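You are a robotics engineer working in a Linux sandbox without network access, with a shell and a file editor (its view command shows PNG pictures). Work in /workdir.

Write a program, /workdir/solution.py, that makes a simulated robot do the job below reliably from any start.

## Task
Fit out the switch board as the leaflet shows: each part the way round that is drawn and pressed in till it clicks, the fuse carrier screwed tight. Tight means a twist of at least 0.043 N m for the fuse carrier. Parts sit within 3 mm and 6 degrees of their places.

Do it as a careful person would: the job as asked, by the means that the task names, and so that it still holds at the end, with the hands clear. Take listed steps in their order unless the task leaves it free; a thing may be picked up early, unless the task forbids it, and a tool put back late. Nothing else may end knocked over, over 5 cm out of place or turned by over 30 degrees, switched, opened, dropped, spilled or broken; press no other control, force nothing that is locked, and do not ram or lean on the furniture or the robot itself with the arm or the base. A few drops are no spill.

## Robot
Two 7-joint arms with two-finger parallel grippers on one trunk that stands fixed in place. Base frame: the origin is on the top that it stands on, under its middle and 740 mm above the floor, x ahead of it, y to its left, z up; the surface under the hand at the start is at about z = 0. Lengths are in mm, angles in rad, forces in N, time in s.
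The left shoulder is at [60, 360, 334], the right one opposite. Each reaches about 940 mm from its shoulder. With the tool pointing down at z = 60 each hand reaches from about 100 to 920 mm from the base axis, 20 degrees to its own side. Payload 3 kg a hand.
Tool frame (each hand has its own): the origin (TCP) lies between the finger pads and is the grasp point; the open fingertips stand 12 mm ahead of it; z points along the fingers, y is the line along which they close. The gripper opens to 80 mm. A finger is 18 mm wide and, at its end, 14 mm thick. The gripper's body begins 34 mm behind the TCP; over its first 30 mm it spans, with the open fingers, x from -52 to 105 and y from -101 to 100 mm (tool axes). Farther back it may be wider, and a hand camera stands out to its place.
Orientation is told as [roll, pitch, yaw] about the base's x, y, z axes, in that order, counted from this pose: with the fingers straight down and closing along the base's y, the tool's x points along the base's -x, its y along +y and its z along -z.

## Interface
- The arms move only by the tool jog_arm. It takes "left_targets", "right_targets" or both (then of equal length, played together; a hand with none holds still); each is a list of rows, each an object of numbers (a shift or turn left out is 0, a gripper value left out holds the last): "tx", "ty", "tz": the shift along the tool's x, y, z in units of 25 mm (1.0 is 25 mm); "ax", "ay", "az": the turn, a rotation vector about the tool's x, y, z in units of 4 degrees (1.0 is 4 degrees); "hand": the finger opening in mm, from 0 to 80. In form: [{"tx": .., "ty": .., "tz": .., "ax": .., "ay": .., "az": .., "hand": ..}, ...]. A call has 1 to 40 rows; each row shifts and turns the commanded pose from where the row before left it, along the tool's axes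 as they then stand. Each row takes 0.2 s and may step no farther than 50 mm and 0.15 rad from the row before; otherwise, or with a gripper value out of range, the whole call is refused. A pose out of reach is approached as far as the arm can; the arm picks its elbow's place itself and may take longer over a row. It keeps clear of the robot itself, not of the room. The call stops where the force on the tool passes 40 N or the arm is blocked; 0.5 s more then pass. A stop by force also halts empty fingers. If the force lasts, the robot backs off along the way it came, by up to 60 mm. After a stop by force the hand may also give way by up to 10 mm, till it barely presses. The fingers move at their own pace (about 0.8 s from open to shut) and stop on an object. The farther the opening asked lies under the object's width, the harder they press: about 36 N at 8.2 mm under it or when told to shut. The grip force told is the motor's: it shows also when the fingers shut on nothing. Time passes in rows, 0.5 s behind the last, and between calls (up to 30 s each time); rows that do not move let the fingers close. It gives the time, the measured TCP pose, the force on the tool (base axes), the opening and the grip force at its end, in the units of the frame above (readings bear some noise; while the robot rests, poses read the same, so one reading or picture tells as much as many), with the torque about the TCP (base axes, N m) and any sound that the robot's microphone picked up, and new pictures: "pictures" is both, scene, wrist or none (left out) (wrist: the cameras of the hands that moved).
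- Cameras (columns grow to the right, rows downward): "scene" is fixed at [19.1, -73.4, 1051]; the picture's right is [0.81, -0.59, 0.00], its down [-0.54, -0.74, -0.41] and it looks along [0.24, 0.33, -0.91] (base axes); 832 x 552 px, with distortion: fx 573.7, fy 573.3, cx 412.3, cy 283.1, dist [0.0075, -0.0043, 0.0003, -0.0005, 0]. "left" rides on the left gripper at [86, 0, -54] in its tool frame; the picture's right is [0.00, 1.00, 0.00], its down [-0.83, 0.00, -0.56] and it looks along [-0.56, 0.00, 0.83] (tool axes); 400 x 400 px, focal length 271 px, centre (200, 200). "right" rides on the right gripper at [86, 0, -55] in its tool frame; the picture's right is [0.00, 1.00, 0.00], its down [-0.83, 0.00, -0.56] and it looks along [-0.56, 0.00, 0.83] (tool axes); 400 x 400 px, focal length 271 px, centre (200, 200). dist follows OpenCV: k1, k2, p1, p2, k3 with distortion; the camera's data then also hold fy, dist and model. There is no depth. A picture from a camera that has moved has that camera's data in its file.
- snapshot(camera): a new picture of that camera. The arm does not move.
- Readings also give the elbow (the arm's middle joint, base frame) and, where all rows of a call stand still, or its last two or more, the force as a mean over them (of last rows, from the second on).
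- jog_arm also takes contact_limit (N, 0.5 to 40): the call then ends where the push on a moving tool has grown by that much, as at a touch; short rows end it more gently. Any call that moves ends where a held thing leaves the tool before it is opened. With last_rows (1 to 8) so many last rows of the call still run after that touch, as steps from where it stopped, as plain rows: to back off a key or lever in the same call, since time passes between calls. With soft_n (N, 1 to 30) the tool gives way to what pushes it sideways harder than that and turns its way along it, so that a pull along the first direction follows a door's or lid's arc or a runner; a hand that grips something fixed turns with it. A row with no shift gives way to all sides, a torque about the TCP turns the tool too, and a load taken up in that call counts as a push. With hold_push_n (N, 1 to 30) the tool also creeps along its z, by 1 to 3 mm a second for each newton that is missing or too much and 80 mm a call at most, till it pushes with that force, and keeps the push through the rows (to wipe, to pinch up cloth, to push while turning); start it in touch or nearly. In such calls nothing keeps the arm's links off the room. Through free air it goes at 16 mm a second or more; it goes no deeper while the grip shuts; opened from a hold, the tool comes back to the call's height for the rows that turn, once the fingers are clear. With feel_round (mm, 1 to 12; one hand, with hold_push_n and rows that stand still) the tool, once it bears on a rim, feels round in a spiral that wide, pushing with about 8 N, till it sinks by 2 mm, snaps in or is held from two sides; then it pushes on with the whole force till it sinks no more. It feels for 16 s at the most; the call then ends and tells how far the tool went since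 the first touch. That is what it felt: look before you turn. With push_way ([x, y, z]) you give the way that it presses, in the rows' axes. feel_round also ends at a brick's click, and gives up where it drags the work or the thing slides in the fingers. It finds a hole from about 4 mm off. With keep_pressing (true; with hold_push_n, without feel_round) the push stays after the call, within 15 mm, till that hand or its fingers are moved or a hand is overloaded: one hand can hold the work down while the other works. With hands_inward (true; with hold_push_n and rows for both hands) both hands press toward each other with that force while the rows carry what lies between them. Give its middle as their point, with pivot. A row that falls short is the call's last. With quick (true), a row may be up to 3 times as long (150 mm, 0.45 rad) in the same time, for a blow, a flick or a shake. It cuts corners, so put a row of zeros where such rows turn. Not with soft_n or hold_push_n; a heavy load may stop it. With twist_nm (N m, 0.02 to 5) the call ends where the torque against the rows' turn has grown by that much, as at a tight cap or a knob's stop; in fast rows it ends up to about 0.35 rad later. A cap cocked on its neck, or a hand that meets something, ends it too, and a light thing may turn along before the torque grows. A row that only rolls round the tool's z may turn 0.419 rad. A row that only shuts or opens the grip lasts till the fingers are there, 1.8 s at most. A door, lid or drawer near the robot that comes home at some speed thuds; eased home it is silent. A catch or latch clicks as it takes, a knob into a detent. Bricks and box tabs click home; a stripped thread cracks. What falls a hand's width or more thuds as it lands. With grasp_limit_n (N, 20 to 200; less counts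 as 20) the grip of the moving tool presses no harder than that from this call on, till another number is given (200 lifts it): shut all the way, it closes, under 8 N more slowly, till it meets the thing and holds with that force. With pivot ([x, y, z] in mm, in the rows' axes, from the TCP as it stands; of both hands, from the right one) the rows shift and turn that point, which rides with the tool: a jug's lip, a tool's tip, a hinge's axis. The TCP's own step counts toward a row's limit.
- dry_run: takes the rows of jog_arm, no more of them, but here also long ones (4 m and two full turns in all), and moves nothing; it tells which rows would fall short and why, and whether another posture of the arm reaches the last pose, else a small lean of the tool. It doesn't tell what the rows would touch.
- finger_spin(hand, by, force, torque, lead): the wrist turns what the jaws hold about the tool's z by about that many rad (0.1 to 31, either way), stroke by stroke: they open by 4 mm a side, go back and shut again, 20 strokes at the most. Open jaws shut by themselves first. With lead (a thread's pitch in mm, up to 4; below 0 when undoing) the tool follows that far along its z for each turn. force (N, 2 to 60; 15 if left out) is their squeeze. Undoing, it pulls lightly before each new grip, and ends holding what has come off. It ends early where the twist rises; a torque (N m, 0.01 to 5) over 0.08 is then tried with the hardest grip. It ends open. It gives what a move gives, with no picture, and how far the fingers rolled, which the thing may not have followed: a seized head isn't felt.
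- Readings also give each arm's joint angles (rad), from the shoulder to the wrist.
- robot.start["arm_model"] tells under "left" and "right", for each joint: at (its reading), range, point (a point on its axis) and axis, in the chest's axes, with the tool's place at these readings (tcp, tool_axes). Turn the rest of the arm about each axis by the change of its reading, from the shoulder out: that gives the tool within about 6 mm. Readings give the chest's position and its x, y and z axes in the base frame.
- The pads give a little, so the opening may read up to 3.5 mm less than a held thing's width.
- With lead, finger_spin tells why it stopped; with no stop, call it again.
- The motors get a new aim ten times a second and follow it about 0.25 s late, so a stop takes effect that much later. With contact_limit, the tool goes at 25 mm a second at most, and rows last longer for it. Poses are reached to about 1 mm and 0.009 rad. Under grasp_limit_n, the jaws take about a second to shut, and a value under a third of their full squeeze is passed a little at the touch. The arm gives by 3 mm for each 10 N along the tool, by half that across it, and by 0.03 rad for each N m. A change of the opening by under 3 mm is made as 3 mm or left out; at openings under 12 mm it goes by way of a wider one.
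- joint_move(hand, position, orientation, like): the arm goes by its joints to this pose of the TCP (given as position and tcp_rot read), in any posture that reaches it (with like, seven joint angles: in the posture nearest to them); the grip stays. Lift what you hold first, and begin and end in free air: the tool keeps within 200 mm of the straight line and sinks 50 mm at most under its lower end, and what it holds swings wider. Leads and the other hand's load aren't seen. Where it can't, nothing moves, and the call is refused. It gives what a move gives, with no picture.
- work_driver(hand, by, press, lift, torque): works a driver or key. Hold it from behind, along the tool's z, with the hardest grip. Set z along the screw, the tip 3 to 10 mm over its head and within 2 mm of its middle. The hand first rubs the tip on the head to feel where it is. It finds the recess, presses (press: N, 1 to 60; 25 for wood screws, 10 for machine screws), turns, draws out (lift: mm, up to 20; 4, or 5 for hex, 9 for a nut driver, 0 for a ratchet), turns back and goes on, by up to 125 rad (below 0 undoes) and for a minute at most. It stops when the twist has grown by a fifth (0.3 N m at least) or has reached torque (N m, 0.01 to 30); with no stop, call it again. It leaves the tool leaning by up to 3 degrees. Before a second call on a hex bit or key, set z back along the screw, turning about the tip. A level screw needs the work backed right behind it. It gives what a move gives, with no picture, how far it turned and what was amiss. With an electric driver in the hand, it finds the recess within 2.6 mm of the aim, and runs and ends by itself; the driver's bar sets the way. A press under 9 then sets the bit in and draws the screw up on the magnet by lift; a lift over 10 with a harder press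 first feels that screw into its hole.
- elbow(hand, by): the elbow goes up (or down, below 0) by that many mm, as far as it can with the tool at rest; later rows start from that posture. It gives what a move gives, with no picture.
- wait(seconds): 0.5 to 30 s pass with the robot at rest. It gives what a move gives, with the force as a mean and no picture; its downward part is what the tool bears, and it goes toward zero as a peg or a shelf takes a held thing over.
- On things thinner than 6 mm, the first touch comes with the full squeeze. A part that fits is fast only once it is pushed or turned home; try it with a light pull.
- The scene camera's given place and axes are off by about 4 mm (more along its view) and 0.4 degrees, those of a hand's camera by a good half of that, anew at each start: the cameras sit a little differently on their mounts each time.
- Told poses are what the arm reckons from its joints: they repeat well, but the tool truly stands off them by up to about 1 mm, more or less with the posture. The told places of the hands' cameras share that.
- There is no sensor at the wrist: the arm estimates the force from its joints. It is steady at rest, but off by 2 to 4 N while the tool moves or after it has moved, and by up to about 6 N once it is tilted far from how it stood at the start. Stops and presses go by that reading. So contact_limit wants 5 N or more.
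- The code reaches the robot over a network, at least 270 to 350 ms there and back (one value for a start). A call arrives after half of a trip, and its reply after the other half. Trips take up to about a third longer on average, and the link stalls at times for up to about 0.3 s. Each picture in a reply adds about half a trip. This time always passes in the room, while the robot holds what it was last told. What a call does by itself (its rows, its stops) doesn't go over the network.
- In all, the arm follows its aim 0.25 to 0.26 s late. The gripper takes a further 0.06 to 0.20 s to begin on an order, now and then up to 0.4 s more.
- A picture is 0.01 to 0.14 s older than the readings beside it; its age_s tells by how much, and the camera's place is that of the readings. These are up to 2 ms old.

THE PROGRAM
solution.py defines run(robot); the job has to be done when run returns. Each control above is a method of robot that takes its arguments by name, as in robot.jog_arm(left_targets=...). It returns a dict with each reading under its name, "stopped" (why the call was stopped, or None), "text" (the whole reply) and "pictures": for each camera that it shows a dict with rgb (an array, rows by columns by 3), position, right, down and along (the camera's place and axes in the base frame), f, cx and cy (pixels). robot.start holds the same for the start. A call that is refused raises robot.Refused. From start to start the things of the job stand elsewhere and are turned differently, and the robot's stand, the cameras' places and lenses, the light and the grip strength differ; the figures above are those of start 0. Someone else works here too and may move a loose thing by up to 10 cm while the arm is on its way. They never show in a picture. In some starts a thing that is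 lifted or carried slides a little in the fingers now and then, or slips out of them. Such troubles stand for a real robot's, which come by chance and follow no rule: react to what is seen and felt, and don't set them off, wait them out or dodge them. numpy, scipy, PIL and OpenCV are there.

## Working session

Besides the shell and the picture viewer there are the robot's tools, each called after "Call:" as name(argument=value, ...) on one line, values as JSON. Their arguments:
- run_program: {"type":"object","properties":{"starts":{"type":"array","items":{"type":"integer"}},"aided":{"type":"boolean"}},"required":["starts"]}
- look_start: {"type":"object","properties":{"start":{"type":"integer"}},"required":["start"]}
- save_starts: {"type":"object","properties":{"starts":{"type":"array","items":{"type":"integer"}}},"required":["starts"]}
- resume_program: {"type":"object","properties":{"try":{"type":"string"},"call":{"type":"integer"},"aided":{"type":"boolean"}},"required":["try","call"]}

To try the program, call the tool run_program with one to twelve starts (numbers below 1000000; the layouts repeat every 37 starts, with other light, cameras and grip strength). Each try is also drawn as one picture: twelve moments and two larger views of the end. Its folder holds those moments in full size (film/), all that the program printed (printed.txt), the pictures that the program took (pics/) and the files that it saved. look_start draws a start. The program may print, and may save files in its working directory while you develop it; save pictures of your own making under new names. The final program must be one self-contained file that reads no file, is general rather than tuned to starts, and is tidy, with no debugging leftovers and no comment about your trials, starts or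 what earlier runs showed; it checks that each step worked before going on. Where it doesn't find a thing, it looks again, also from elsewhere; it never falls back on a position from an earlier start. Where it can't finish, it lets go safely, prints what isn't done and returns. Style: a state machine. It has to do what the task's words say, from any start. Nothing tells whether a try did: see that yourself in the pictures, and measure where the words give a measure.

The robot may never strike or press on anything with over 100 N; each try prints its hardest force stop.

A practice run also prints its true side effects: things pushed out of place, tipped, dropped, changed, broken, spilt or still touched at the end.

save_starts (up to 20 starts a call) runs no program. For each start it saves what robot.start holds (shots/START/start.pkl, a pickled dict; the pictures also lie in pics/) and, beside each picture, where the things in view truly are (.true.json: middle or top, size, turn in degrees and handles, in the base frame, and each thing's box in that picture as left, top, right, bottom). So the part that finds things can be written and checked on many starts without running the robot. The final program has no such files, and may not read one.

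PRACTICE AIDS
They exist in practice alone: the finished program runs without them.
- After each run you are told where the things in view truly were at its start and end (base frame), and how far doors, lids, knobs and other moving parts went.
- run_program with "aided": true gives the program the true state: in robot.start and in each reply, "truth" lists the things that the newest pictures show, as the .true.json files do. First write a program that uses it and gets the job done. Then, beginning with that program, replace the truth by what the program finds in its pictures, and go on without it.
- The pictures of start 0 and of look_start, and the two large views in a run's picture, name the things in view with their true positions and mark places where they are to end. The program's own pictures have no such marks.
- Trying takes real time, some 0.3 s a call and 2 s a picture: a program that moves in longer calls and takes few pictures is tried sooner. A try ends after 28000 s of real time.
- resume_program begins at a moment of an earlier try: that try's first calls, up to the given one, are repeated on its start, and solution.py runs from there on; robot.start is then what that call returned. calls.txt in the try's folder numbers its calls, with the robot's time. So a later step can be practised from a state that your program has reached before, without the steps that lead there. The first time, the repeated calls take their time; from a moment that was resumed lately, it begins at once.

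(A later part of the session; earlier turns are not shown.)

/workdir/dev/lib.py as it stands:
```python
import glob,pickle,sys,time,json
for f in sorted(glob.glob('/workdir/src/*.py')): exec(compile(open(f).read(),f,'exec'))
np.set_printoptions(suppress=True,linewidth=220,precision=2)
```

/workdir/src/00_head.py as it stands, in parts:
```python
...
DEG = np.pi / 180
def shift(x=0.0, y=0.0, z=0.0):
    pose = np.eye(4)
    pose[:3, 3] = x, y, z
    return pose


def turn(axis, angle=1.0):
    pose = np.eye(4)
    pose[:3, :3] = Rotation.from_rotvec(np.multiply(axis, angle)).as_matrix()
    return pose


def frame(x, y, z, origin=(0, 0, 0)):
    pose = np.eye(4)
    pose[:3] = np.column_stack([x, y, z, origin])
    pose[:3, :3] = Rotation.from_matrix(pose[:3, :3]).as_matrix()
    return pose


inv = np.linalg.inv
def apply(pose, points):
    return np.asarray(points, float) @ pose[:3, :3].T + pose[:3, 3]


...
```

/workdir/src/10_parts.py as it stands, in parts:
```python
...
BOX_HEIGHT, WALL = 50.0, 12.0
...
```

```bash
cd /workdir && cat runs/009_start6/calls.txt | tail -12; ls runs/009_start6 runs/009_start6/film runs/009_start6/pics; python3 -c "
import json,glob
for f in glob.glob('shots/6/pics/*.true.json'):
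    print(f)
    d=json.load(open(f))
    for t in (d if isinstance(d,list) else d.get('things',d)): print('  ',t)
" | head -50
```

```text
1 2.9 s joint_move
2 5.9 s joint_move
3 8.1 s joint_move
4 12.0 s joint_move
5 12.3 s snapshot
6 14.3 s joint_move
7 14.6 s snapshot
8 20.0 s joint_move
9 20.3 s snapshot
10 22.3 s joint_move
11 22.6 s snapshot
12 27.0 s joint_move
runs/009_start6:
calls.txt
film
film.png
pics
printed.txt
solution.py

runs/009_start6/film:
00_0s.png
01_0s.png
02_6s.png
03_6s.png
04_12s.png
05_12s.png
06_20s.png
07_20s.png
08_27s.png
09_27s.png
10_27s.png
11_27s.png

runs/009_start6/pics:
000_left.json
000_left.png
000_right.json
000_right.png
000_scene.json
000_scene.png
007_right.json
007_right.png
009_right.json
009_right.png
012_right.json
012_right.png
014_right.json
014_right.png
shots/6/pics/000_scene.true.json
   {'name': 'wooden back box', 'centre': [413.0, 530.0, 25.0], 'size': [184.0, 160.0, 50.0], 'yaw': 178.0, 'tilt': 0, 'foot_top_z': [0.0, 50.0], 'box': [370, 154, 494, 274]}
   {'name': 'grid plate', 'centre': [450.0, 772.0, 8.0], 'size': [184.0, 160.0, 16.0], 'yaw': -89.0, 'tilt': 0, 'foot_top_z': [0.0, 16.0], 'box': [311, 77, 425, 180]}
   {'name': 'white switch', 'centre': [349.0, 360.0, 11.0], 'size': [23.0, 46.0, 36.0], 'yaw': 41.0, 'tilt': 86, 'foot_top_z': [-2.0, 24.0], 'box': [453, 286, 478, 307]}
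   {'name': 'white switch', 'centre': [276.0, 679.0, 11.0], 'size': [23.0, 46.0, 36.0], 'yaw': 164.0, 'tilt': 86, 'foot_top_z': [-2.0, 24.0], 'box': [321, 194, 345, 221]}
   {'name': 'white switch', 'centre': [499.0, 402.0, 11.0], 'size': [23.0, 46.0, 36.0], 'yaw': -8.0, 'tilt': 86, 'foot_top_z': [-2.0, 24.0], 'box': [492, 221, 520, 248]}
   {'name': 'fan regulator', 'centre': [202.0, 272.0, 22.0], 'size': [46.0, 46.0, 43.0], 'yaw': -97.0, 'tilt': 0, 'foot_top_z': [0.0, 43.0], 'box': [425, 363, 459, 399]}
   {'name': 'socket module', 'centre': [360.0, 258.0, 16.0], 'size': [46.0, 46.0, 32.0], 'yaw': 51.0, 'tilt': 0, 'foot_top_z': [0.0, 32.0], 'box': [494, 317, 521, 344]}
   {'name': 'red switch', 'centre': [261.0, 420.0, 11.0], 'size': [23.0, 46.0, 36.0], 'yaw': 64.0, 'tilt': 86, 'foot_top_z': [-2.0, 24.0], 'box': [400, 292, 426, 317]}
   {'name': 'pilot lamp', 'centre': [246.0, 197.0, 11.0], 'size': [23.0, 46.0, 34.0], 'yaw': 11.0, 'tilt': 86, 'foot_top_z': [-2.0, 24.0], 'box': [471, 383, 500, 411]}
   {'name': 'fuse holder', 'centre': [166.0, 567.0, 11.0], 'size': [23.0, 46.0, 32.0], 'yaw': -42.0, 'tilt': 86, 'foot_top_z': [-2.0, 23.0]}
   {'name': 'charging port', 'centre': [199.0, 496.0, 11.0], 'size': [23.0, 46.0, 32.0], 'yaw': -73.0, 'tilt': 86, 'foot_top_z': [-2.0, 23.0]}
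   {'name': 'fuse carrier', 'centre': [156.0, 692.0, 8.0], 'size': [16.0, 16.0, 35.0], 'yaw': -36.0, 'tilt': 90, 'foot_top_z': [0.0, 16.0], 'box': [273, 237, 292, 245]}
   {'name': 'regulator knob', 'centre': [274.0, 555.0, 8.0], 'size': [28.0, 28.0, 16.0], 'yaw': 19.0, 'tilt': 0, 'foot_top_z': [0.0, 16.0], 'box': [364, 244, 378, 260]}
   {'name': 'key chart', 'centre': [587.0, -110.0, 133.0], 'size': [420.0, 193.0, 265.0], 'yaw': -90.0, 'tilt': 0, 'foot_top_z': [0.0, 265.0], 'box': [613, 254, 843, 525]}
   {'name': 'key cap', 'centre': [357.0, -5.0, 7.0], 'size': [18.0, 18.0, 14.0], 'yaw': -107.0, 'tilt': 0, 'foot_top_z': [0.0, 14.0], 'box': [598, 433, 612, 445]}
   {'name': 'key cap', 'centre': [360.0, 50.0, 7.0], 'size': [18.0, 18.0, 14.0], 'yaw': 166.0, 'tilt': 0, 'foot_top_z': [0.0, 14.0], 'box': [578, 409, 592, 422]}
shots/6/pics/000_right.true.json
   {'name': 'wooden back box', 'centre': [413.0, 530.0, 25.0], 'size': [184.0, 160.0, 50.0], 'yaw': 178.0, 'tilt': 0, 'foot_top_z': [0.0, 50.0]}
   {'name': 'grid plate', 'centre': [450.0, 772.0, 8.0], 'size': [184.0, 160.0, 16.0], 'yaw': -89.0, 'tilt': 0, 'foot_top_z': [0.0, 16.0]}
   {'name': 'white switch', 'centre': [349.0, 360.0, 11.0], 'size': [23.0, 46.0, 36.0], 'yaw': 41.0, 'tilt': 86, 'foot_top_z': [-2.0, 24.0]}
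   {'name': 'white switch', 'centre': [276.0, 679.0, 11.0], 'size': [23.0, 46.0, 36.0], 'yaw': 164.0, 'tilt': 86, 'foot_top_z': [-2.0, 24.0]}
   {'name': 'white switch', 'centre': [499.0, 402.0, 11.0], 'size': [23.0, 46.0, 36.0], 'yaw': -8.0, 'tilt': 86, 'foot_top_z': [-2.0, 24.0]}
   {'name': 'fan regulator', 'centre': [202.0, 272.0, 22.0], 'size': [46.0, 46.0, 43.0], 'yaw': -97.0, 'tilt': 0, 'foot_top_z': [0.0, 43.0]}
   {'name': 'socket module', 'centre': [360.0, 258.0, 16.0], 'size': [46.0, 46.0, 32.0], 'yaw': 51.0, 'tilt': 0, 'foot_top_z': [0.0, 32.0]}
   {'name': 'red switch', 'centre': [261.0, 420.0, 11.0], 'size': [23.0, 46.0, 36.0], 'yaw': 64.0, 'tilt': 86, 'foot_top_z': [-2.0, 24.0]}
   {'name': 'pilot lamp', 'centre': [246.0, 197.0, 11.0], 'size': [23.0, 46.0, 34.0], 'yaw': 11.0, 'tilt': 86, 'foot_top_z': [-2.0, 24.0]}
   {'name': 'fuse holder', 'centre': [166.0, 567.0, 11.0], 'size': [23.0, 46.0, 32.0], 'yaw': -42.0, 'tilt': 86, 'foot_top_z': [-2.0, 23.0]}
   {'name': 'charging port', 'centre': [199.0, 496.0, 11.0], 'size': [23.0, 46.0, 32.0], 'yaw': -73.0, 'tilt': 86, 'foot_top_z': [-2.0, 23.0]}
   {'name': 'fuse carrier', 'centre': [156.0, 692.0, 8.0], 'size': [16.0, 16.0, 35.0], 'yaw': -36.0, 'tilt': 90, 'foot_top_z': [0.0, 16.0]}
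   {'name': 'regulator knob', 'centre': [274.0, 555.0, 8.0], 'size': [28.0, 28.0, 16.0], 'yaw': 19.0, 'tilt': 0, 'foot_top_z': [0.0, 16.0]}
   {'name': 'key chart', 'centre': [587.0, -110.0, 133.0], 'size': [420.0, 193.0, 265.0], 'yaw': -90.0, 'tilt': 0, 'foot_top_z': [0.0, 265.0], 'box': [0, 59, 345, 381]}
   {'name': 'key cap', 'centre': [357.0, -5.0, 7.0], 'size': [18.0, 18.0, 14.0], 'yaw': -107.0, 'tilt': 0, 'foot_top_z': [0.0, 14.0]}
   {'name': 'key cap', 'centre': [360.0, 50.0, 7.0], 'size': [18.0, 18.0, 14.0], 'yaw': 166.0, 'tilt': 0, 'foot_top_z': [0.0, 14.0]}
shots/6/pics/000_left.true.json
   {'name': 'wooden back box', 'centre': [413.0, 530.0, 25.0], 'size': [184.0, 160.0, 50.0], 'yaw': 178.0, 'tilt': 0, 'foot_top_z': [0.0, 50.0], 'box': [0, 249, 121, 335]}
   {'name': 'grid plate', 'centre': [450.0, 772.0, 8.0], 'size': [184.0, 160.0, 16.0], 'yaw': -89.0, 'tilt': 0, 'foot_top_z': [0.0, 16.0], 'box': [146, 270, 248, 326]}
   {'name': 'white switch', 'centre': [349.0, 360.0, 11.0], 'size': [23.0, 46.0, 36.0], 'yaw': 41.0, 'tilt': 86, 'foot_top_z': [-2.0, 24.0]}
   {'name': 'white switch', 'centre': [276.0, 679.0, 11.0], 'size': [23.0, 46.0, 36.0], 'yaw': 164.0, 'tilt': 86, 'foot_top_z': [-2.0, 24.0], 'box': [122, 219, 154, 247]}
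   {'name': 'white switch', 'centre': [499.0, 402.0, 11.0], 'size': [23.0, 46.0, 36.0], 'yaw': -8.0, 'tilt': 86, 'foot_top_z': [-2.0, 24.0], 'box': [4, 306, 24, 323]}
   {'name': 'fan regulator', 'centre': [202.0, 272.0, 22.0], 'size': [46.0, 46.0, 43.0], 'yaw': -97.0, 'tilt': 0, 'foot_top_z': [0.0, 43.0]}
   {'name': 'socket module', 'centre': [360.0, 258.0, 16.0], 'size': [46.0, 46.0, 32.0], 'yaw': 51.0, 'tilt': 0, 'foot_top_z': [0.0, 32.0]}
   {'name': 'red switch', 'centre': [261.0, 420.0, 11.0], 'size': [23.0, 46.0, 36.0], 'yaw': 64.0, 'tilt': 86, 'foot_top_z': [-2.0, 24.0]}
   {'name': 'pilot lamp', 'centre': [246.0, 197.0, 11.0], 'size': [23.0, 46.0, 34.0], 'yaw': 11.0, 'tilt': 86, 'foot_top_z': [-2.0, 24.0]}
   {'name': 'fuse holder', 'centre': [166.0, 567.0, 11.0], 'size': [23.0, 46.0, 32.0], 'yaw': -42.0, 'tilt': 86, 'foot_top_z': [-2.0, 23.0], 'box': [28, 153, 72, 192]}
   {'name': 'charging port', 'centre': [199.0, 496.0, 11.0], 'size': [23.0, 46.0, 32.0], 'yaw': -73.0, 'tilt': 86, 'foot_top_z': [-2.0, 23.0], 'box': [0, 175, 30, 210]}
   {'name': 'fuse carrier', 'centre': [156.0, 692.0, 8.0], 'size': [16.0, 16.0, 35.0], 'yaw': -36.0, 'tilt': 90, 'foot_top_z': [0.0, 16.0], 'box': [131, 153, 149, 176]}
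   {'name': 'regulator knob', 'centre': [274.0, 555.0, 8.0], 'size': [28.0, 28.0, 16.0], 'yaw': 19.0, 'tilt': 0, 'foot_top_z': [0.0, 16.0], 'box': [52, 222, 74, 241]}
   {'name': 'key chart', 'centre': [587.0, -110.0, 133.0], 'size': [420.0, 193.0, 265.0], 'yaw': -90.0, 'tilt': 0, 'foot_top_z': [0.0, 265.0]}
   {'name': 'key cap', 'centre': [357.0, -5.0, 7.0], 'size': [18.0, 18.0, 14.0], 'yaw': -107.0, 'tilt': 0, 'foot_top_z': [0.0, 14.0]}
```

View /workdir/runs/009_start6/film.png

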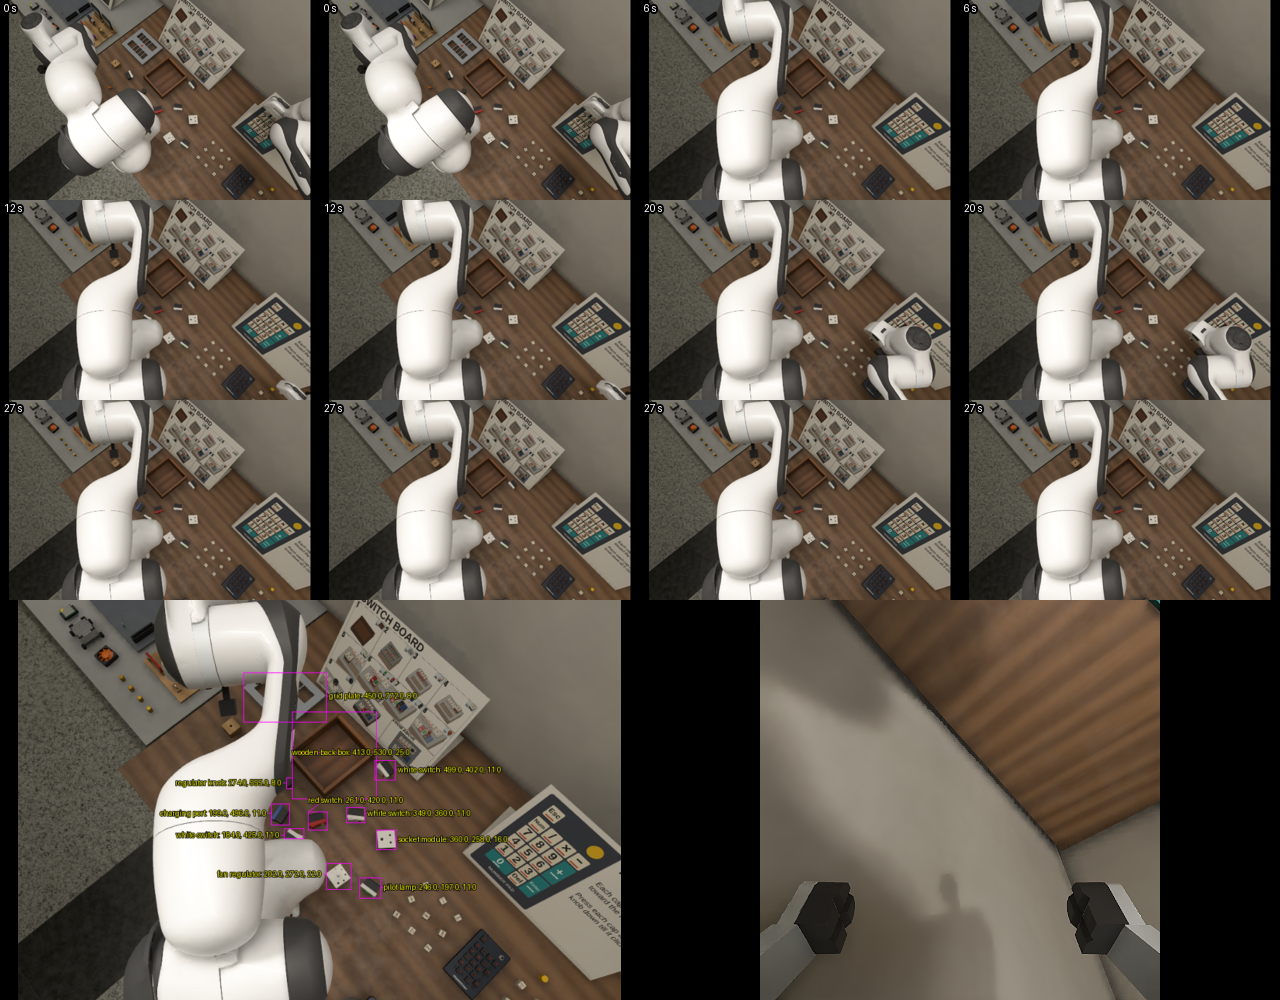

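```bash
cd /workdir && python3 -c "
import cv2,json,numpy as np
ims=[]
for n in ('007','009','012','014'):
    im=cv2.imread(f'runs/009_start6/pics/{n}_right.png'); ims.append(im); print(json.load(open(f'runs/009_start6/pics/{n}_right.json')))
cv2.imwrite('tmp/a.png',np.hstack(ims))
ims=[cv2.resize(cv2.imread(f'shots/{k}/pics/000_scene.png'),(320,212)) for k in range(25)]
for k,i in enumerate(ims): cv2.putText(i,str(k),(5,20),0,0.7,(0,255,255),2)
cv2.imwrite('tmp/b.png',np.vstack([np.hstack(ims[5*r:5*r+5]) for r in range(5)]))
"
```

```text
{'position': [274.5, -231.2, 298.9], 'right': [-0.0003, 1.0, -0.0005], 'down': [0.8262, 0.0005, 0.5634], 'along': [0.5634, -0.0003, -0.8262], 'f': 271.0, 'cx': 200.0, 'cy': 200.0, 'age_s': 0.108}
{'position': [274.6, -0.6, 298.8], 'right': [-0.0003, 1.0, -0.0007], 'down': [0.8262, 0.0006, 0.5634], 'along': [0.5634, -0.0005, -0.8262], 'f': 271.0, 'cx': 200.0, 'cy': 200.0, 'age_s': 0.092}
{'position': [455.8, 40.8, 299.5], 'right': [0.0029, -1.0, 0.0017], 'down': [-0.8268, -0.0015, 0.5625], 'along': [-0.5625, -0.003, -0.8268], 'f': 271.0, 'cx': 200.0, 'cy': 200.0, 'age_s': 0.112}
{'position': [455.5, -189.2, 299.3], 'right': [0.0024, -1.0, 0.0016], 'down': [-0.8268, -0.001, 0.5624], 'along': [-0.5624, -0.0027, -0.8268], 'f': 271.0, 'cx': 200.0, 'cy': 200.0, 'age_s': 0.107}
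```

View /workdir/tmp/a.png

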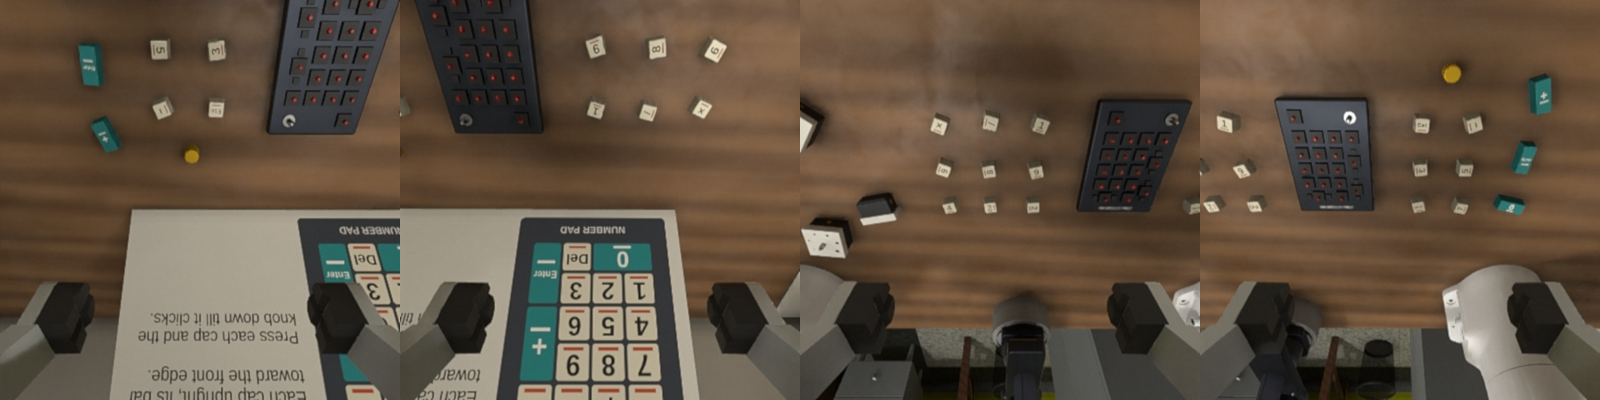

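View /workdir/tmp/b.png

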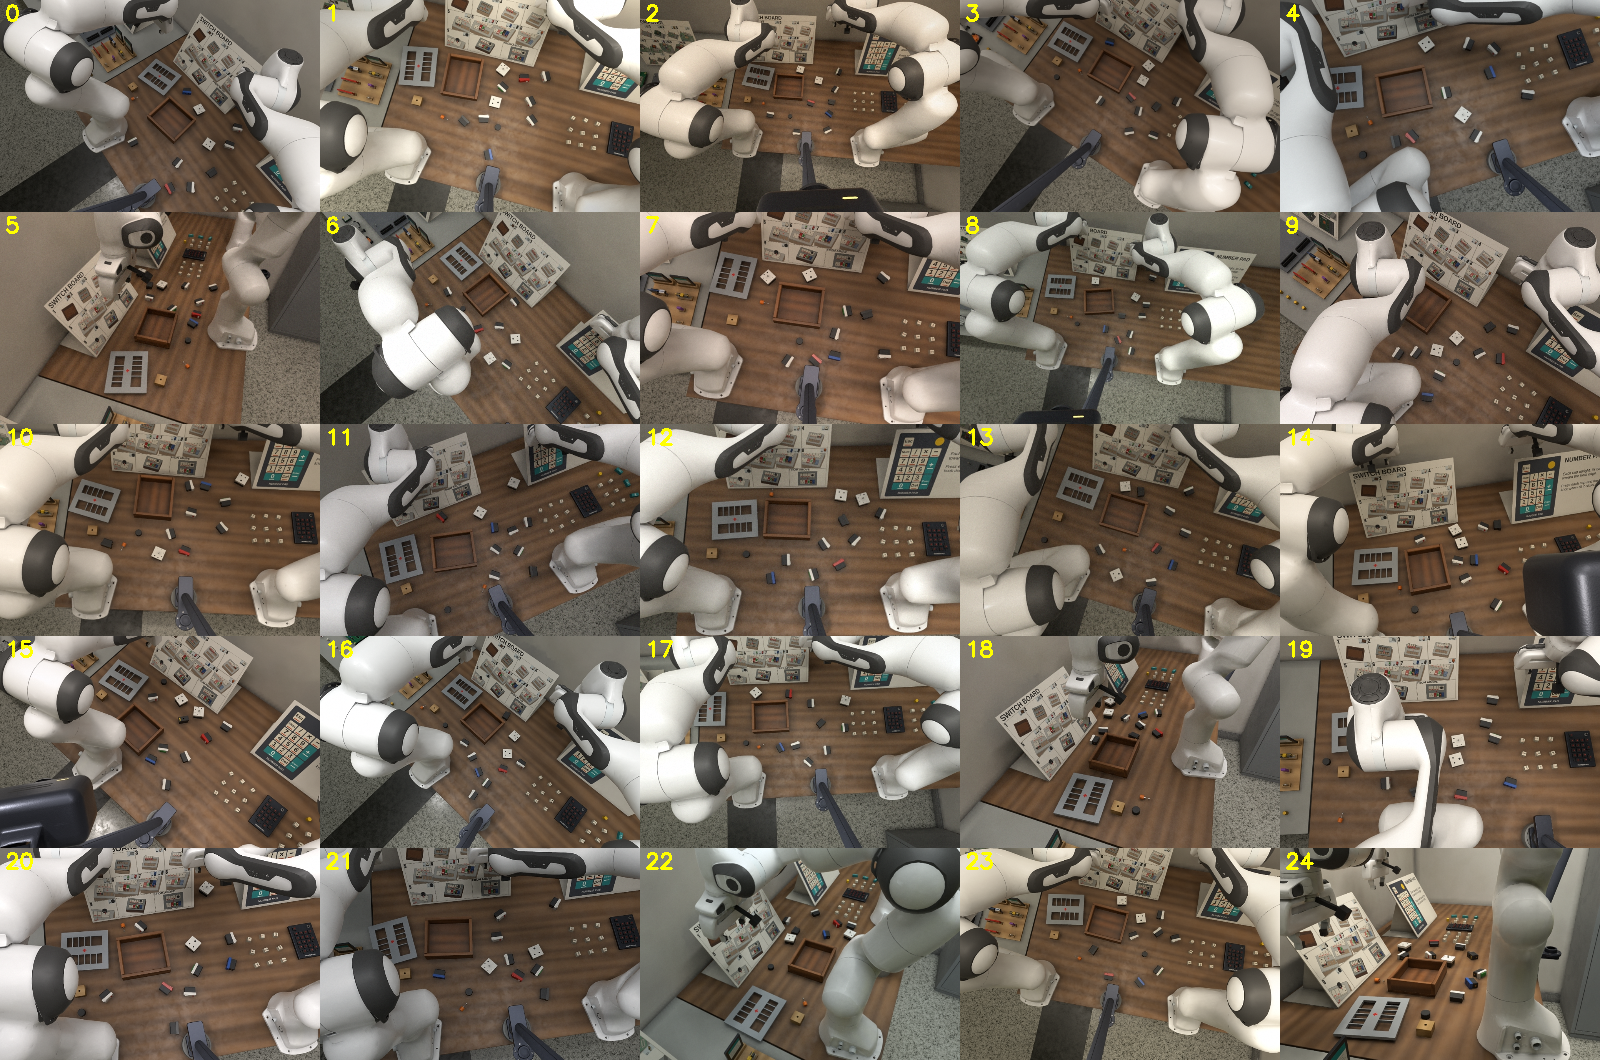

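```bash
cd /workdir
python3 -c "
import pickle,numpy as np,json
np.set_printoptions(suppress=True,precision=0,linewidth=200)
for k in range(25):
    s=pickle.load(open(f'shots/{k}/start.pkl','rb'))
    T={}
    for c in ('scene','left','right'):
        for t in json.load(open(f'shots/{k}/pics/000_{c}.true.json')): T[t['name']]=t
    g=lambda n: np.array(T[n]['centre'][:2]+[T[n]['yaw']]) if n in T else None
    print(k,np.array(s['pictures']['scene']['position']),np.array(s['left_position']),np.array(s['right_position']),'box',g('wooden back box'),'plate',g('grid plate'),'leaf',g('leaflet'),'chart',g('key chart'))
"; cat dev/geo.py
```

```text
import pickle,sys
exec(open('src/00_head.py').read()); exec(open('src/10_parts.py').read())
np.set_printoptions(suppress=True,linewidth=220,precision=2)
UP=False
class V:
    def __init__(s,p):
        s.told=frame(p['right'],p['down'],p['along'],p['position']); s.rgb=p['rgb']
        s.im=cv2.GaussianBlur(p['rgb'].astype(np.float32),(0,0),0.7)
def proj(C,P):
    c=apply(inv(C),P); return c[:,:2]/c[:,2:]*271+199.5,c
def meas(sh,T,v,C,k):
    eye=apply(inv(T),C[:3,3]); p,t,n1,n2=sh.edges.transpose(1,0,2); ray=p-eye; u=unit(ray)
    a,b=-(u*n1).sum(1),-(u*n2).sum(1)
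    ok=((a>0)!=(b>0))|((a>0.1)&(b>0.1)&((n1*n2).sum(1)<0.7))
    ok&=sh.cast(eye,ray)[0]>1-0.15/norm(ray)
    P=apply(T,p); px,c=proj(C,P); tt=unit(proj(C,apply(T,p+t*.1))[0]-px); n=np.c_[-tt[:,1],tt[:,0]]
    ok&=(px.min(1)>5)&(px.max(1)<395)&((px[:,1]<278)|(abs(px[:,0]-200)<85))
    i=np.flatnonzero(ok); px,c,n,tt,P=px[i],c[i],n[i],tt[i],P[i]
    s=np.arange(-k-1,k+1.01,0.5)
    prof=sum(cv2.remap(v.im,(px[:,None]+n[:,None]*s[:,None]+tt[:,None]*o).astype(np.float32),None,cv2.INTER_LINEAR) for o in (-1,0,1))/3
    g=norm(prof[:,2:]-prof[:,:-2]); s=s[1:-1]
    pk=(g[:,1:-1]>=g[:,:-2])&(g[:,1:-1]>g[:,2:]); j=(g[:,1:-1]*pk*np.exp(-(s[1:-1]/k)**2)).argmax(1)+1; r=np.arange(len(j))
    a,b,cc=g[r,j-1],g[r,j],g[r,j+1]; d=s[j]+0.25*(a-cc)/np.minimum(a-2*b+cc,-1e-6)
    w=np.clip(b/15,0,1)**2*pk[r,j-1]
    gc=np.c_[n,-(n*c[:,:2]).sum(1)/c[:,2]]*271/c[:,2:]
    return i,np.clip(d,-k,k),w,gc,c
def lying(t,sh):
    n=t['name']; c=np.array(t['centre']); R=turn(Z,t['yaw']*DEG)@turn(Y,-t['tilt']*DEG)
    return shift(*c)@R@shift(*-sh.middle)
def bundle(items,names,ks=(7,5,4,3,2,2,1.5,1.5),free=True):
    cam=np.eye(4); off={n:np.zeros(len(SHAPES[n].planes)) for n in names}
    for it,k in enumerate(ks):
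        base={}; N=6+6*len(items)
        for n in names: base[n]=N; N+=len(off[n])
        H=np.zeros((N,N)); B=np.zeros(N); tot=[]
        for m,I in enumerate(items):
            sh=SHAPES[I['n']]
            p,t,n1,n2=sh.edges.transpose(1,0,2)
            pl=[(abs(p@sh.planes[:,:3].T+sh.planes[:,3])+norm(nn[:,None]-sh.planes[:,:3])).argmin(1) for nn in (n1,n2)]
            Mi=inv(np.stack([n1,n2,t],1))
            for v in I['v']:
                C=v.told@cam; i,d,w,gc,c=meas(sh,I['T'],v,C,k)
                go=gc@C[:3,:3].T@I['T'][:3,:3]; J=np.zeros((len(i),N))
                J[:,:6]=-np.c_[gc,np.cross(c,gc)]; J[:,6+6*m:12+6*m]=np.c_[go,np.cross(p[i],go)]
                for e in (0,1): J[np.arange(len(i)),base[I['n']]+pl[e][i]]+=(go*Mi[i,:,e]).sum(1)
                res=d-J[:,base[I['n']]:base[I['n']]+len(off[I['n']])]@off[I['n']]
                w=w/(1+(res/(0.25*k))**2); H+=J.T@(J*w[:,None])/0.5**2; B+=J.T@(w*d)/0.25; tot+=list(abs(res[w>0.2]))
        pr=np.r_[[1/3**2]*3,[1/0.005**2]*3,np.tile([.01,.01,1e4,1e8,1e8,10] if UP else [.01,.01,.01,300,300,10],len(items)),np.full(N-6-6*len(items),1. if free and it>2 else 1e6)]
        B[:6]-=pr[:6]*twist(np.eye(4),cam)
        x=np.linalg.solve(H+np.diag(pr),B); cam=moved(cam,x[:6])
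        for m,I in enumerate(items): I['T']=moved(I['T'],x[6+6*m:12+6*m])
        for n in names: off[n]=x[base[n]:base[n]+len(off[n])]
    print('cam',twist(np.eye(4),cam)*[1,1,1,57,57,57],'med',np.median(tot))
    return cam,off,{n:np.diag(H)[base[n]:base[n]+len(off[n])] for n in names}
def overlay(I,v,cam,size=400):
    sh=SHAPES[I['n']]; C=v.told@cam; i=meas(sh,I['T'],v,C,2)[0]; px=proj(C,apply(I['T'],sh.edges[i,0]))[0]
    m=(px.min(0)+px.max(0))/2; s=size/(np.ptp(px,axis=0).max()+10); A=np.array([[-s,0,size/2+m[0]*s],[0,-s,size/2+m[1]*s]])
    im=cv2.warpAffine(np.clip(v.rgb[...,::-1]*1.4,0,255).astype(np.uint8),A,(size,size),flags=cv2.INTER_CUBIC)
    for q in px@A[:,:2].T+A[:,2]: cv2.circle(im,tuple(int(round(a)) for a in q),1,(255,255,0),-1)
    return im
def report(n,off,info,maxp=12):
    sh=SHAPES[n]; ends=list(sh.first[1:])+[len(sh.planes)]
    for a,b,col in zip(sh.first,ends,sh.colours):
        P=sh.planes[a:b]; o=off[n][a:b]; w=info[n][a:b]
        if b-a>maxp:
            sd=abs(P[:,2])<.1; A=np.c_[np.ones(sd.sum()),P[sd,:2]]*np.sqrt(w[sd,None]+1e-3)
            x=np.linalg.lstsq(A,(o-P[:,3])[sd]*np.sqrt(w[sd]+1e-3),rcond=None)[0]; print('  ',col,'dia %.2f at %.2f %.2f'%(2*x[0],x[1],x[2]),end=' '); P,o,w=P[~sd],o[~sd],w[~sd]
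        else: print('  ',col,end=' ')
        print(' '.join('%s%.2f'%(''.join(('-' if v<0 else '+')+c for v,c in zip(p[:3],'xyz') if abs(v)>.05)+':',d-p[3]) for p,d,ww in zip(P,o,w) if ww>30))
if __name__=='__main__':
    L=pickle.load(open('runs/006_start1/log.pkl','rb')); items=[]
    NM={'socket module':'socket','regulator knob':'knob'}
    for j in range(0,36,4):
        r=L[j+1]; t=min([t for t in r['truth'] if t['name']==r['name']],key=lambda t:norm(np.array(t['centre'][:2])-r['right_position'][:2]))
        n=NM.get(r['name'],r['name']); items.append(dict(n=n,T=lying(t,SHAPES[n]),v=[V(q['pictures']['right']) for q in L[j+(n=='charging port'):j+4]]))
    names=[I['n'] for I in items]; cam,off,info=bundle(items,names)
    for I in items:
        print(I['n'],apply(I['T'],SHAPES[I['n']].middle),'zaxis',I['T'][:3,2]); report(I['n'],off,info)
    ims=[overlay(I,I['v'][k],cam,320) for I,k in zip(items+items[:1],(2,1,1,1,0,2,0,0,0,1))]
    cv2.imwrite('tmp/a.png',np.vstack([np.hstack(ims[:5]),np.hstack(ims[5:])]))Traceback (most recent call last):
  File "<string>", line 8, in <module>
    for t in json.load(open(f'shots/{k}/pics/000_{c}.true.json')): T[t['name']]=t
                                                                     ~^^^^^^^^
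TypeError: string indices must be integers, not 'str'
```

```bash
cd /workdir && python3 -c "
import pickle,numpy as np,json
np.set_printoptions(suppress=True,precision=0,linewidth=200)
for k in range(25):
    s=pickle.load(open(f'shots/{k}/start.pkl','rb'))
    T={}
    for c in ('scene','left','right'):
        d=json.load(open(f'shots/{k}/pics/000_{c}.true.json'))
        for t in d['things']: T[t['name']]=t
    g=lambda n: np.array(T[n]['centre'][:2]+[T[n]['yaw']]) if n in T else None
    print(k,np.array(s['pictures']['scene']['position']),np.array(s['left_position']),np.array(s['right_position']),'box',g('wooden back box'),'plate',g('grid plate'),'leaf',g('leaflet'),'chart',g('key chart'))
print(d.keys())
"
```

```text
0 [  19.  -73. 1051.] [435. 512. 337.] [537.  18. 278.] box [312. 211. -82.] plate [419. 453. -75.] leaf [647. 287. -88.] chart None
1 [ 120.   69. 1037.] [504. 445. 268.] [623. -89. 305.] box [ 412.  217. -176.] plate [418. 426.  10.] leaf [642. 130. -90.] chart None
2 [ -62.   26. 1066.] [456. 271. 305.] [ 625. -156.  296.] box [364. 129. -90.] plate [429. 339. -98.] leaf [642. 197. -88.] chart None
3 [  97. -100. 1078.] [494. 292. 260.] [ 642. -129.  284.] box [365. 120.  93.] plate [388. 391. -87.] leaf [649. 134. -91.] chart None
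4 [ 123.  196. 1075.] [457. 502. 354.] [537.  79. 255.] box [345. 261. -95.] plate [434. 494.  78.] leaf [644. 232. -89.] chart None
5 [ 151. 1050.  827.] [449. 535. 322.] [523.  32. 302.] box [357. 441. -87.] plate [403. 686. -72.] leaf [638. 449. -94.] chart [ 587. -210.  -90.]
6 [  77.  211. 1121.] [ 69. 779. 290.] [534.   9. 291.] box [413. 530. 178.] plate [450. 772. -89.] leaf None chart [ 587. -110.  -90.]
7 [   3.   33. 1067.] [491. 326. 264.] [ 545. -128.  267.] box [308.  80. -90.] plate [404. 370. 176.] leaf [588.  56. -90.] chart None
8 [ -28.  -50. 1144.] [586. 264. 330.] [ 547. -145.  259.] box [358. 112. -80.] plate [435. 378.  94.] leaf [642. 108. -93.] chart None
9 [  95.  173. 1073.] [348. 534. 270.] [585. 115. 294.] box [415. 456.  -2.] plate [422. 672. -77.] leaf [643. 479. -90.] chart None
10 [ -67.   95. 1107.] [478. 309. 323.] [ 575. -148.  309.] box [420. 131. 177.] plate [402. 392.  75.] leaf [641. 117. -93.] chart None
11 [  42.   69. 1093.] [546. 124. 279.] [ 474. -394.  286.] box [ 284.   92. -105.] plate [347. 318. 173.] leaf [592.  80. -90.] chart [ 537. -560.  -90.]
12 [ -15.   48. 1136.] [519. 157. 348.] [ 600. -316.  347.] box [348.  87.  87.] plate [354. 303. -86.] leaf [592. 130. -90.] chart [ 537. -510.  -90.]
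13 [ 116.  148. 1083.] [419. 544. 360.] [631.  57. 290.] box [357. 197.  90.] plate [423. 430. -93.] leaf [641. 203. -87.] chart None
14 [-148.  110. 1074.] [622. 204. 321.] [ 565. -353.  347.] box [ 287.   70. -180.] plate [348. 280. -97.] leaf [593. 101. -89.] chart [ 537. -560.  -90.]
15 [ -88.  -74. 1201.] [445. 489. 319.] [ 694. -360.  241.] box [240. 342. -92.] plate [392. 567. -83.] leaf [642. 330. -90.] chart [ 587. -310.  -90.]
16 [  32.   40. 1028.] [415. 528. 355.] [533.  10. 304.] box [378. 323. -92.] plate [449. 548. -88.] leaf None chart None
17 [  24.  109. 1113.] [496. 419. 292.] [550. -25. 303.] box [358. 230. -90.] plate [422. 544. 178.] leaf [647. 232. -91.] chart None
18 [ 109. 1119.  739.] [395. 546. 295.] [612.  69. 282.] box [354. 451. -90.] plate [391. 677. -85.] leaf [637. 438. -93.] chart None
19 [  71.  346. 1077.] [301. 450. 335.] [485.  12. 320.] box [358. 430. -90.] plate [423. 646. -87.] leaf None chart [ 587. -210.  -90.]
20 [   6.  130. 1083.] [590. 278. 275.] [ 500. -124.  333.] box [358. 130. -90.] plate [421. 353. -96.] leaf [633. 100. -90.] chart None
21 [ -35.  138. 1097.] [521. 446. 336.] [516.  -4. 286.] box [382. 201.  84.] plate [402. 427.   9.] leaf [646. 129. -92.] chart None
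22 [ 14. 787. 820.] [459. 348. 323.] [ 536. -114.  327.] box [278. 101. -87.] plate [365. 428. -91.] leaf [595. 157. -89.] chart None
23 [  40.  -22. 1109.] [511. 229. 276.] [ 562. -285.  359.] box [366.  88. -95.] plate [405. 312. -81.] leaf [644.  63. -92.] chart None
24 [ 96. 971. 479.] [538. 402. 250.] [ 635. -198.  276.] box [358. 124. -90.] plate [417. 361. -83.] leaf [642. 130. -90.] chart None
dict_keys(['time_s', 'things'])
```

```bash
cd /workdir && cat > dev/sheet.py <<'E'
import cv2,numpy as np
def sheet(ims,cols,path,size=None,labels=None,gain=1.0):
    out=[]
    for k,i in enumerate(ims):
        i=np.clip(i[...,::-1].astype(np.float32)*gain,0,255).astype(np.uint8)
        if size: i=cv2.resize(i,(size,size) if np.isscalar(size) else size,interpolation=cv2.INTER_CUBIC)
        i=np.ascontiguousarray(i)
        if labels: cv2.putText(i,str(labels[k]),(3,14),0,0.45,(0,255,255),1)
        out.append(i)
    while len(out)%cols: out.append(np.zeros_like(out[0]))
    cv2.imwrite(path,np.vstack([np.hstack(out[r:r+cols]) for r in range(0,len(out),cols)]))
E
python3 -c "
import pickle,sys; sys.path.insert(0,'dev')
from sheet import *
L=pickle.load(open('runs/009_start0/log.pkl','rb'))
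print([(r['hand'][0],r['tag']) for r in L])
S=[r for r in L if r['tag']=='survey']
sheet([r['pic']['rgb'] for r in S],5,'tmp/a.png')
B=[]
for k in (0,2,5,11,15):
    L=pickle.load(open(f'runs/009_start{k}/log.pkl','rb')); B+=[r for r in L if r['tag']=='wooden back box']
print(len(B))
sheet([r['pic']['rgb'] for r in B[:10]],5,'tmp/b.png',gain=1.3)
"
```

```text
[('r', 'survey'), ('r', 'survey'), ('r', 'survey'), ('r', 'survey'), ('l', 'survey'), ('l', 'survey'), ('l', 'survey'), ('l', 'survey'), ('l', 'survey'), ('l', 'survey'), ('l', 'wooden back box'), ('l', 'wooden back box'), ('l', 'grid plate'), ('l', 'grid plate'), ('l', 'grid plate'), ('l', 'fan regulator'), ('l', 'charging port'), ('l', 'fuse stand'), ('l', 'network card'), ('r', 'white switch'), ('r', 'white switch'), ('r', 'socket module'), ('r', 'fuse holder')]
11
```

View /workdir/tmp/a.png

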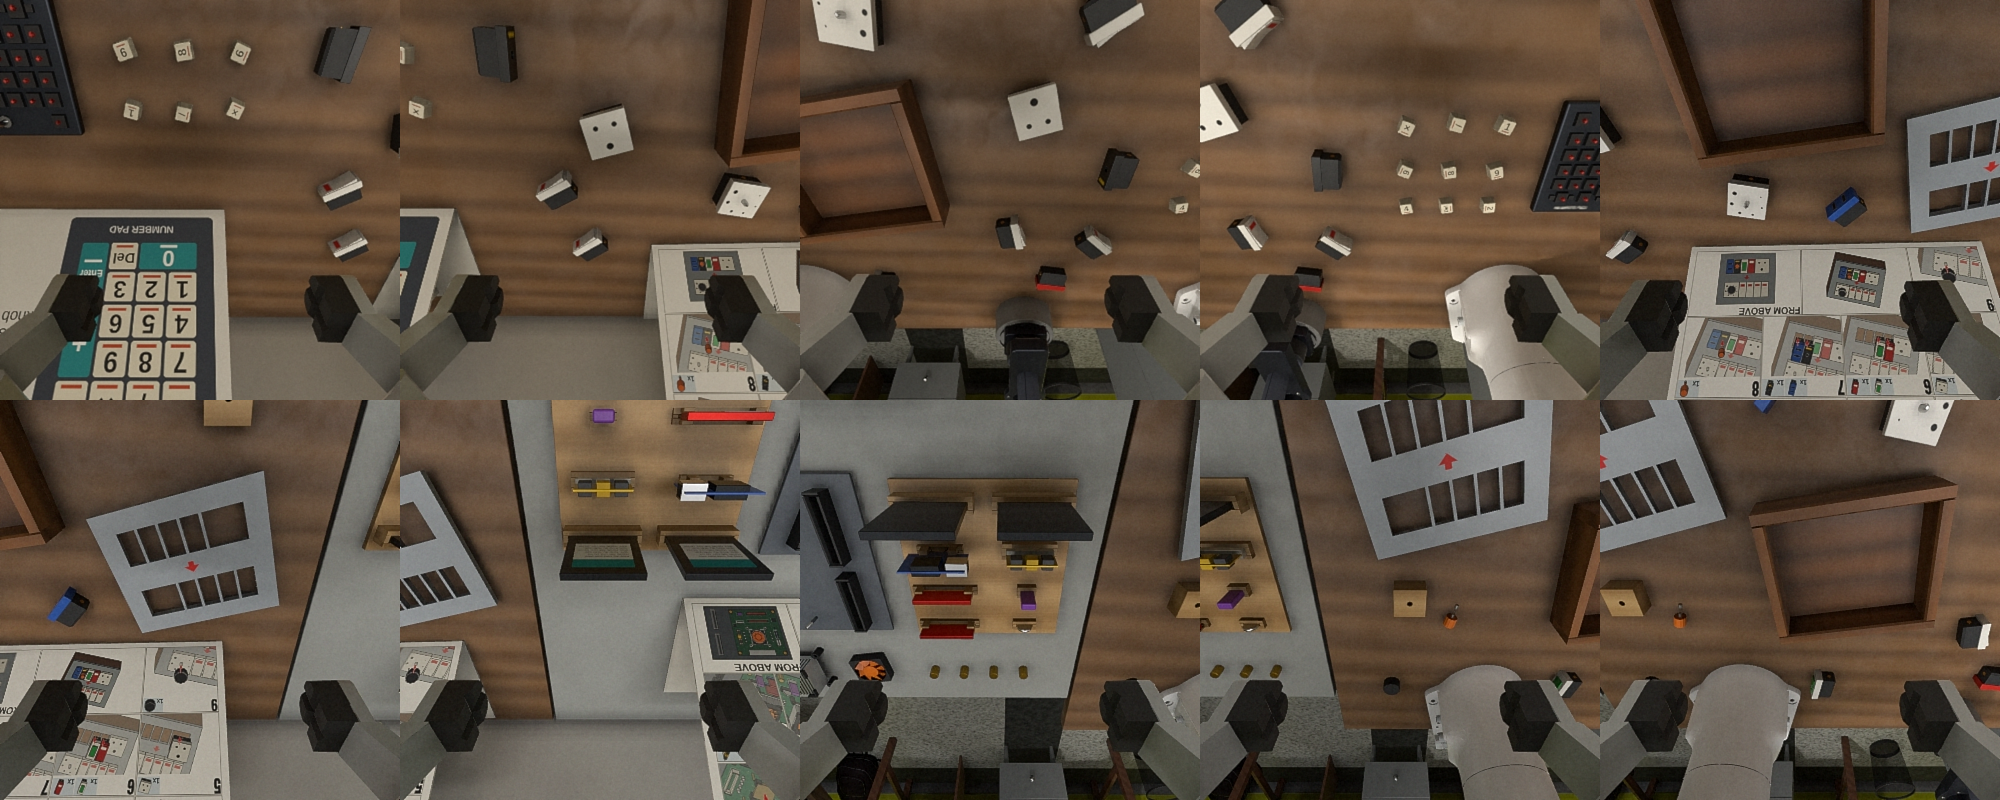

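View /workdir/tmp/b.png

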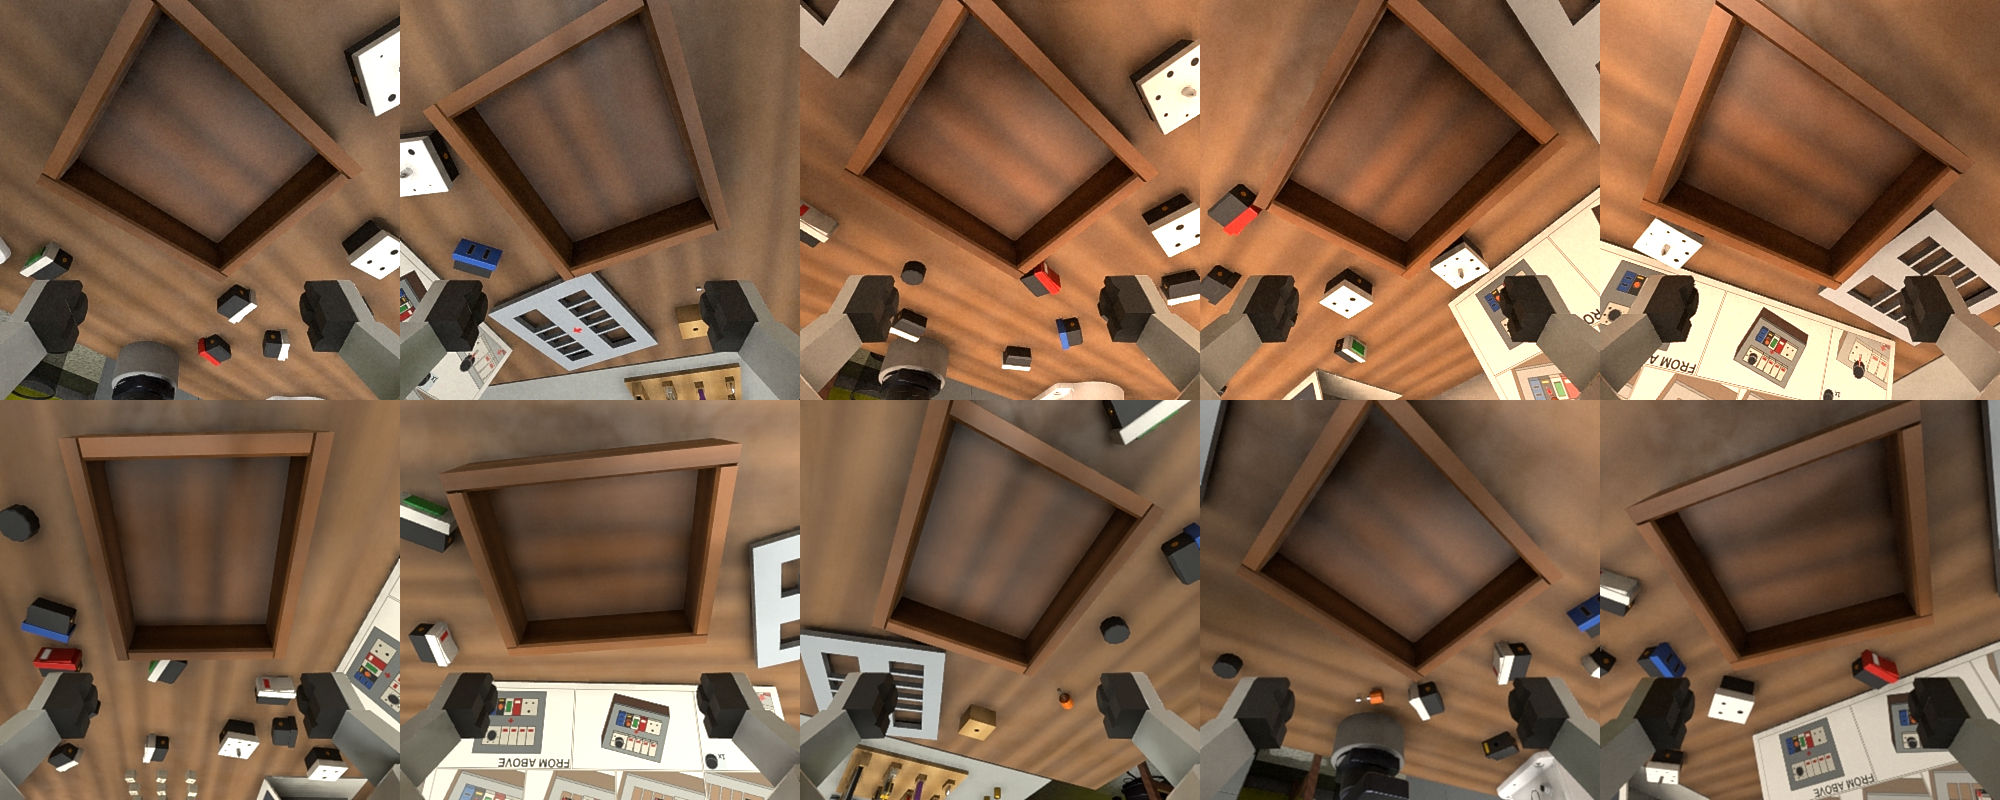

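```bash
cd /workdir && cat > tmp/rect.py <<'E'
import pickle,sys; sys.path.insert(0,'dev')
from sheet import *
exec(open('dev/lib.py').read())
def rect(p,T,z,half,res):
    C=frame(p['right'],p['down'],p['along'],p['position'])
    g=np.arange(-half,half,res)+res/2
    P=np.stack([*np.meshgrid(g,-g),np.full((len(g),len(g)),z)],-1)
    c=apply(inv(C)@T,P); px=(c[...,:2]/c[...,2:]*271+199.5).astype(np.float32)
    return cv2.remap(p['rgb'],px,None,cv2.INTER_CUBIC)
if __name__=='__main__':
    ims=[]
    for k,name,z,idx in ((5,'wooden back box',50,(0,1)),(11,'wooden back box',50,(1,)),(0,'grid plate',16,(0,1,2))):
        L=[r for r in pickle.load(open(f'runs/009_start{k}/log.pkl','rb')) if r['tag']==name]
        for i in idx:
            r=L[i]; t=[t for t in r['truth'] if t['name']==name][0]
            T=shift(*t['centre'][:2])@turn(Z,t['yaw']*DEG)
            ims.append(rect(r['pic'],T,z,110,1/3))
    sheet(ims,3,'tmp/a.png',gain=1.3)
E
python3 tmp/rect.py
```

```text
(no output)
```

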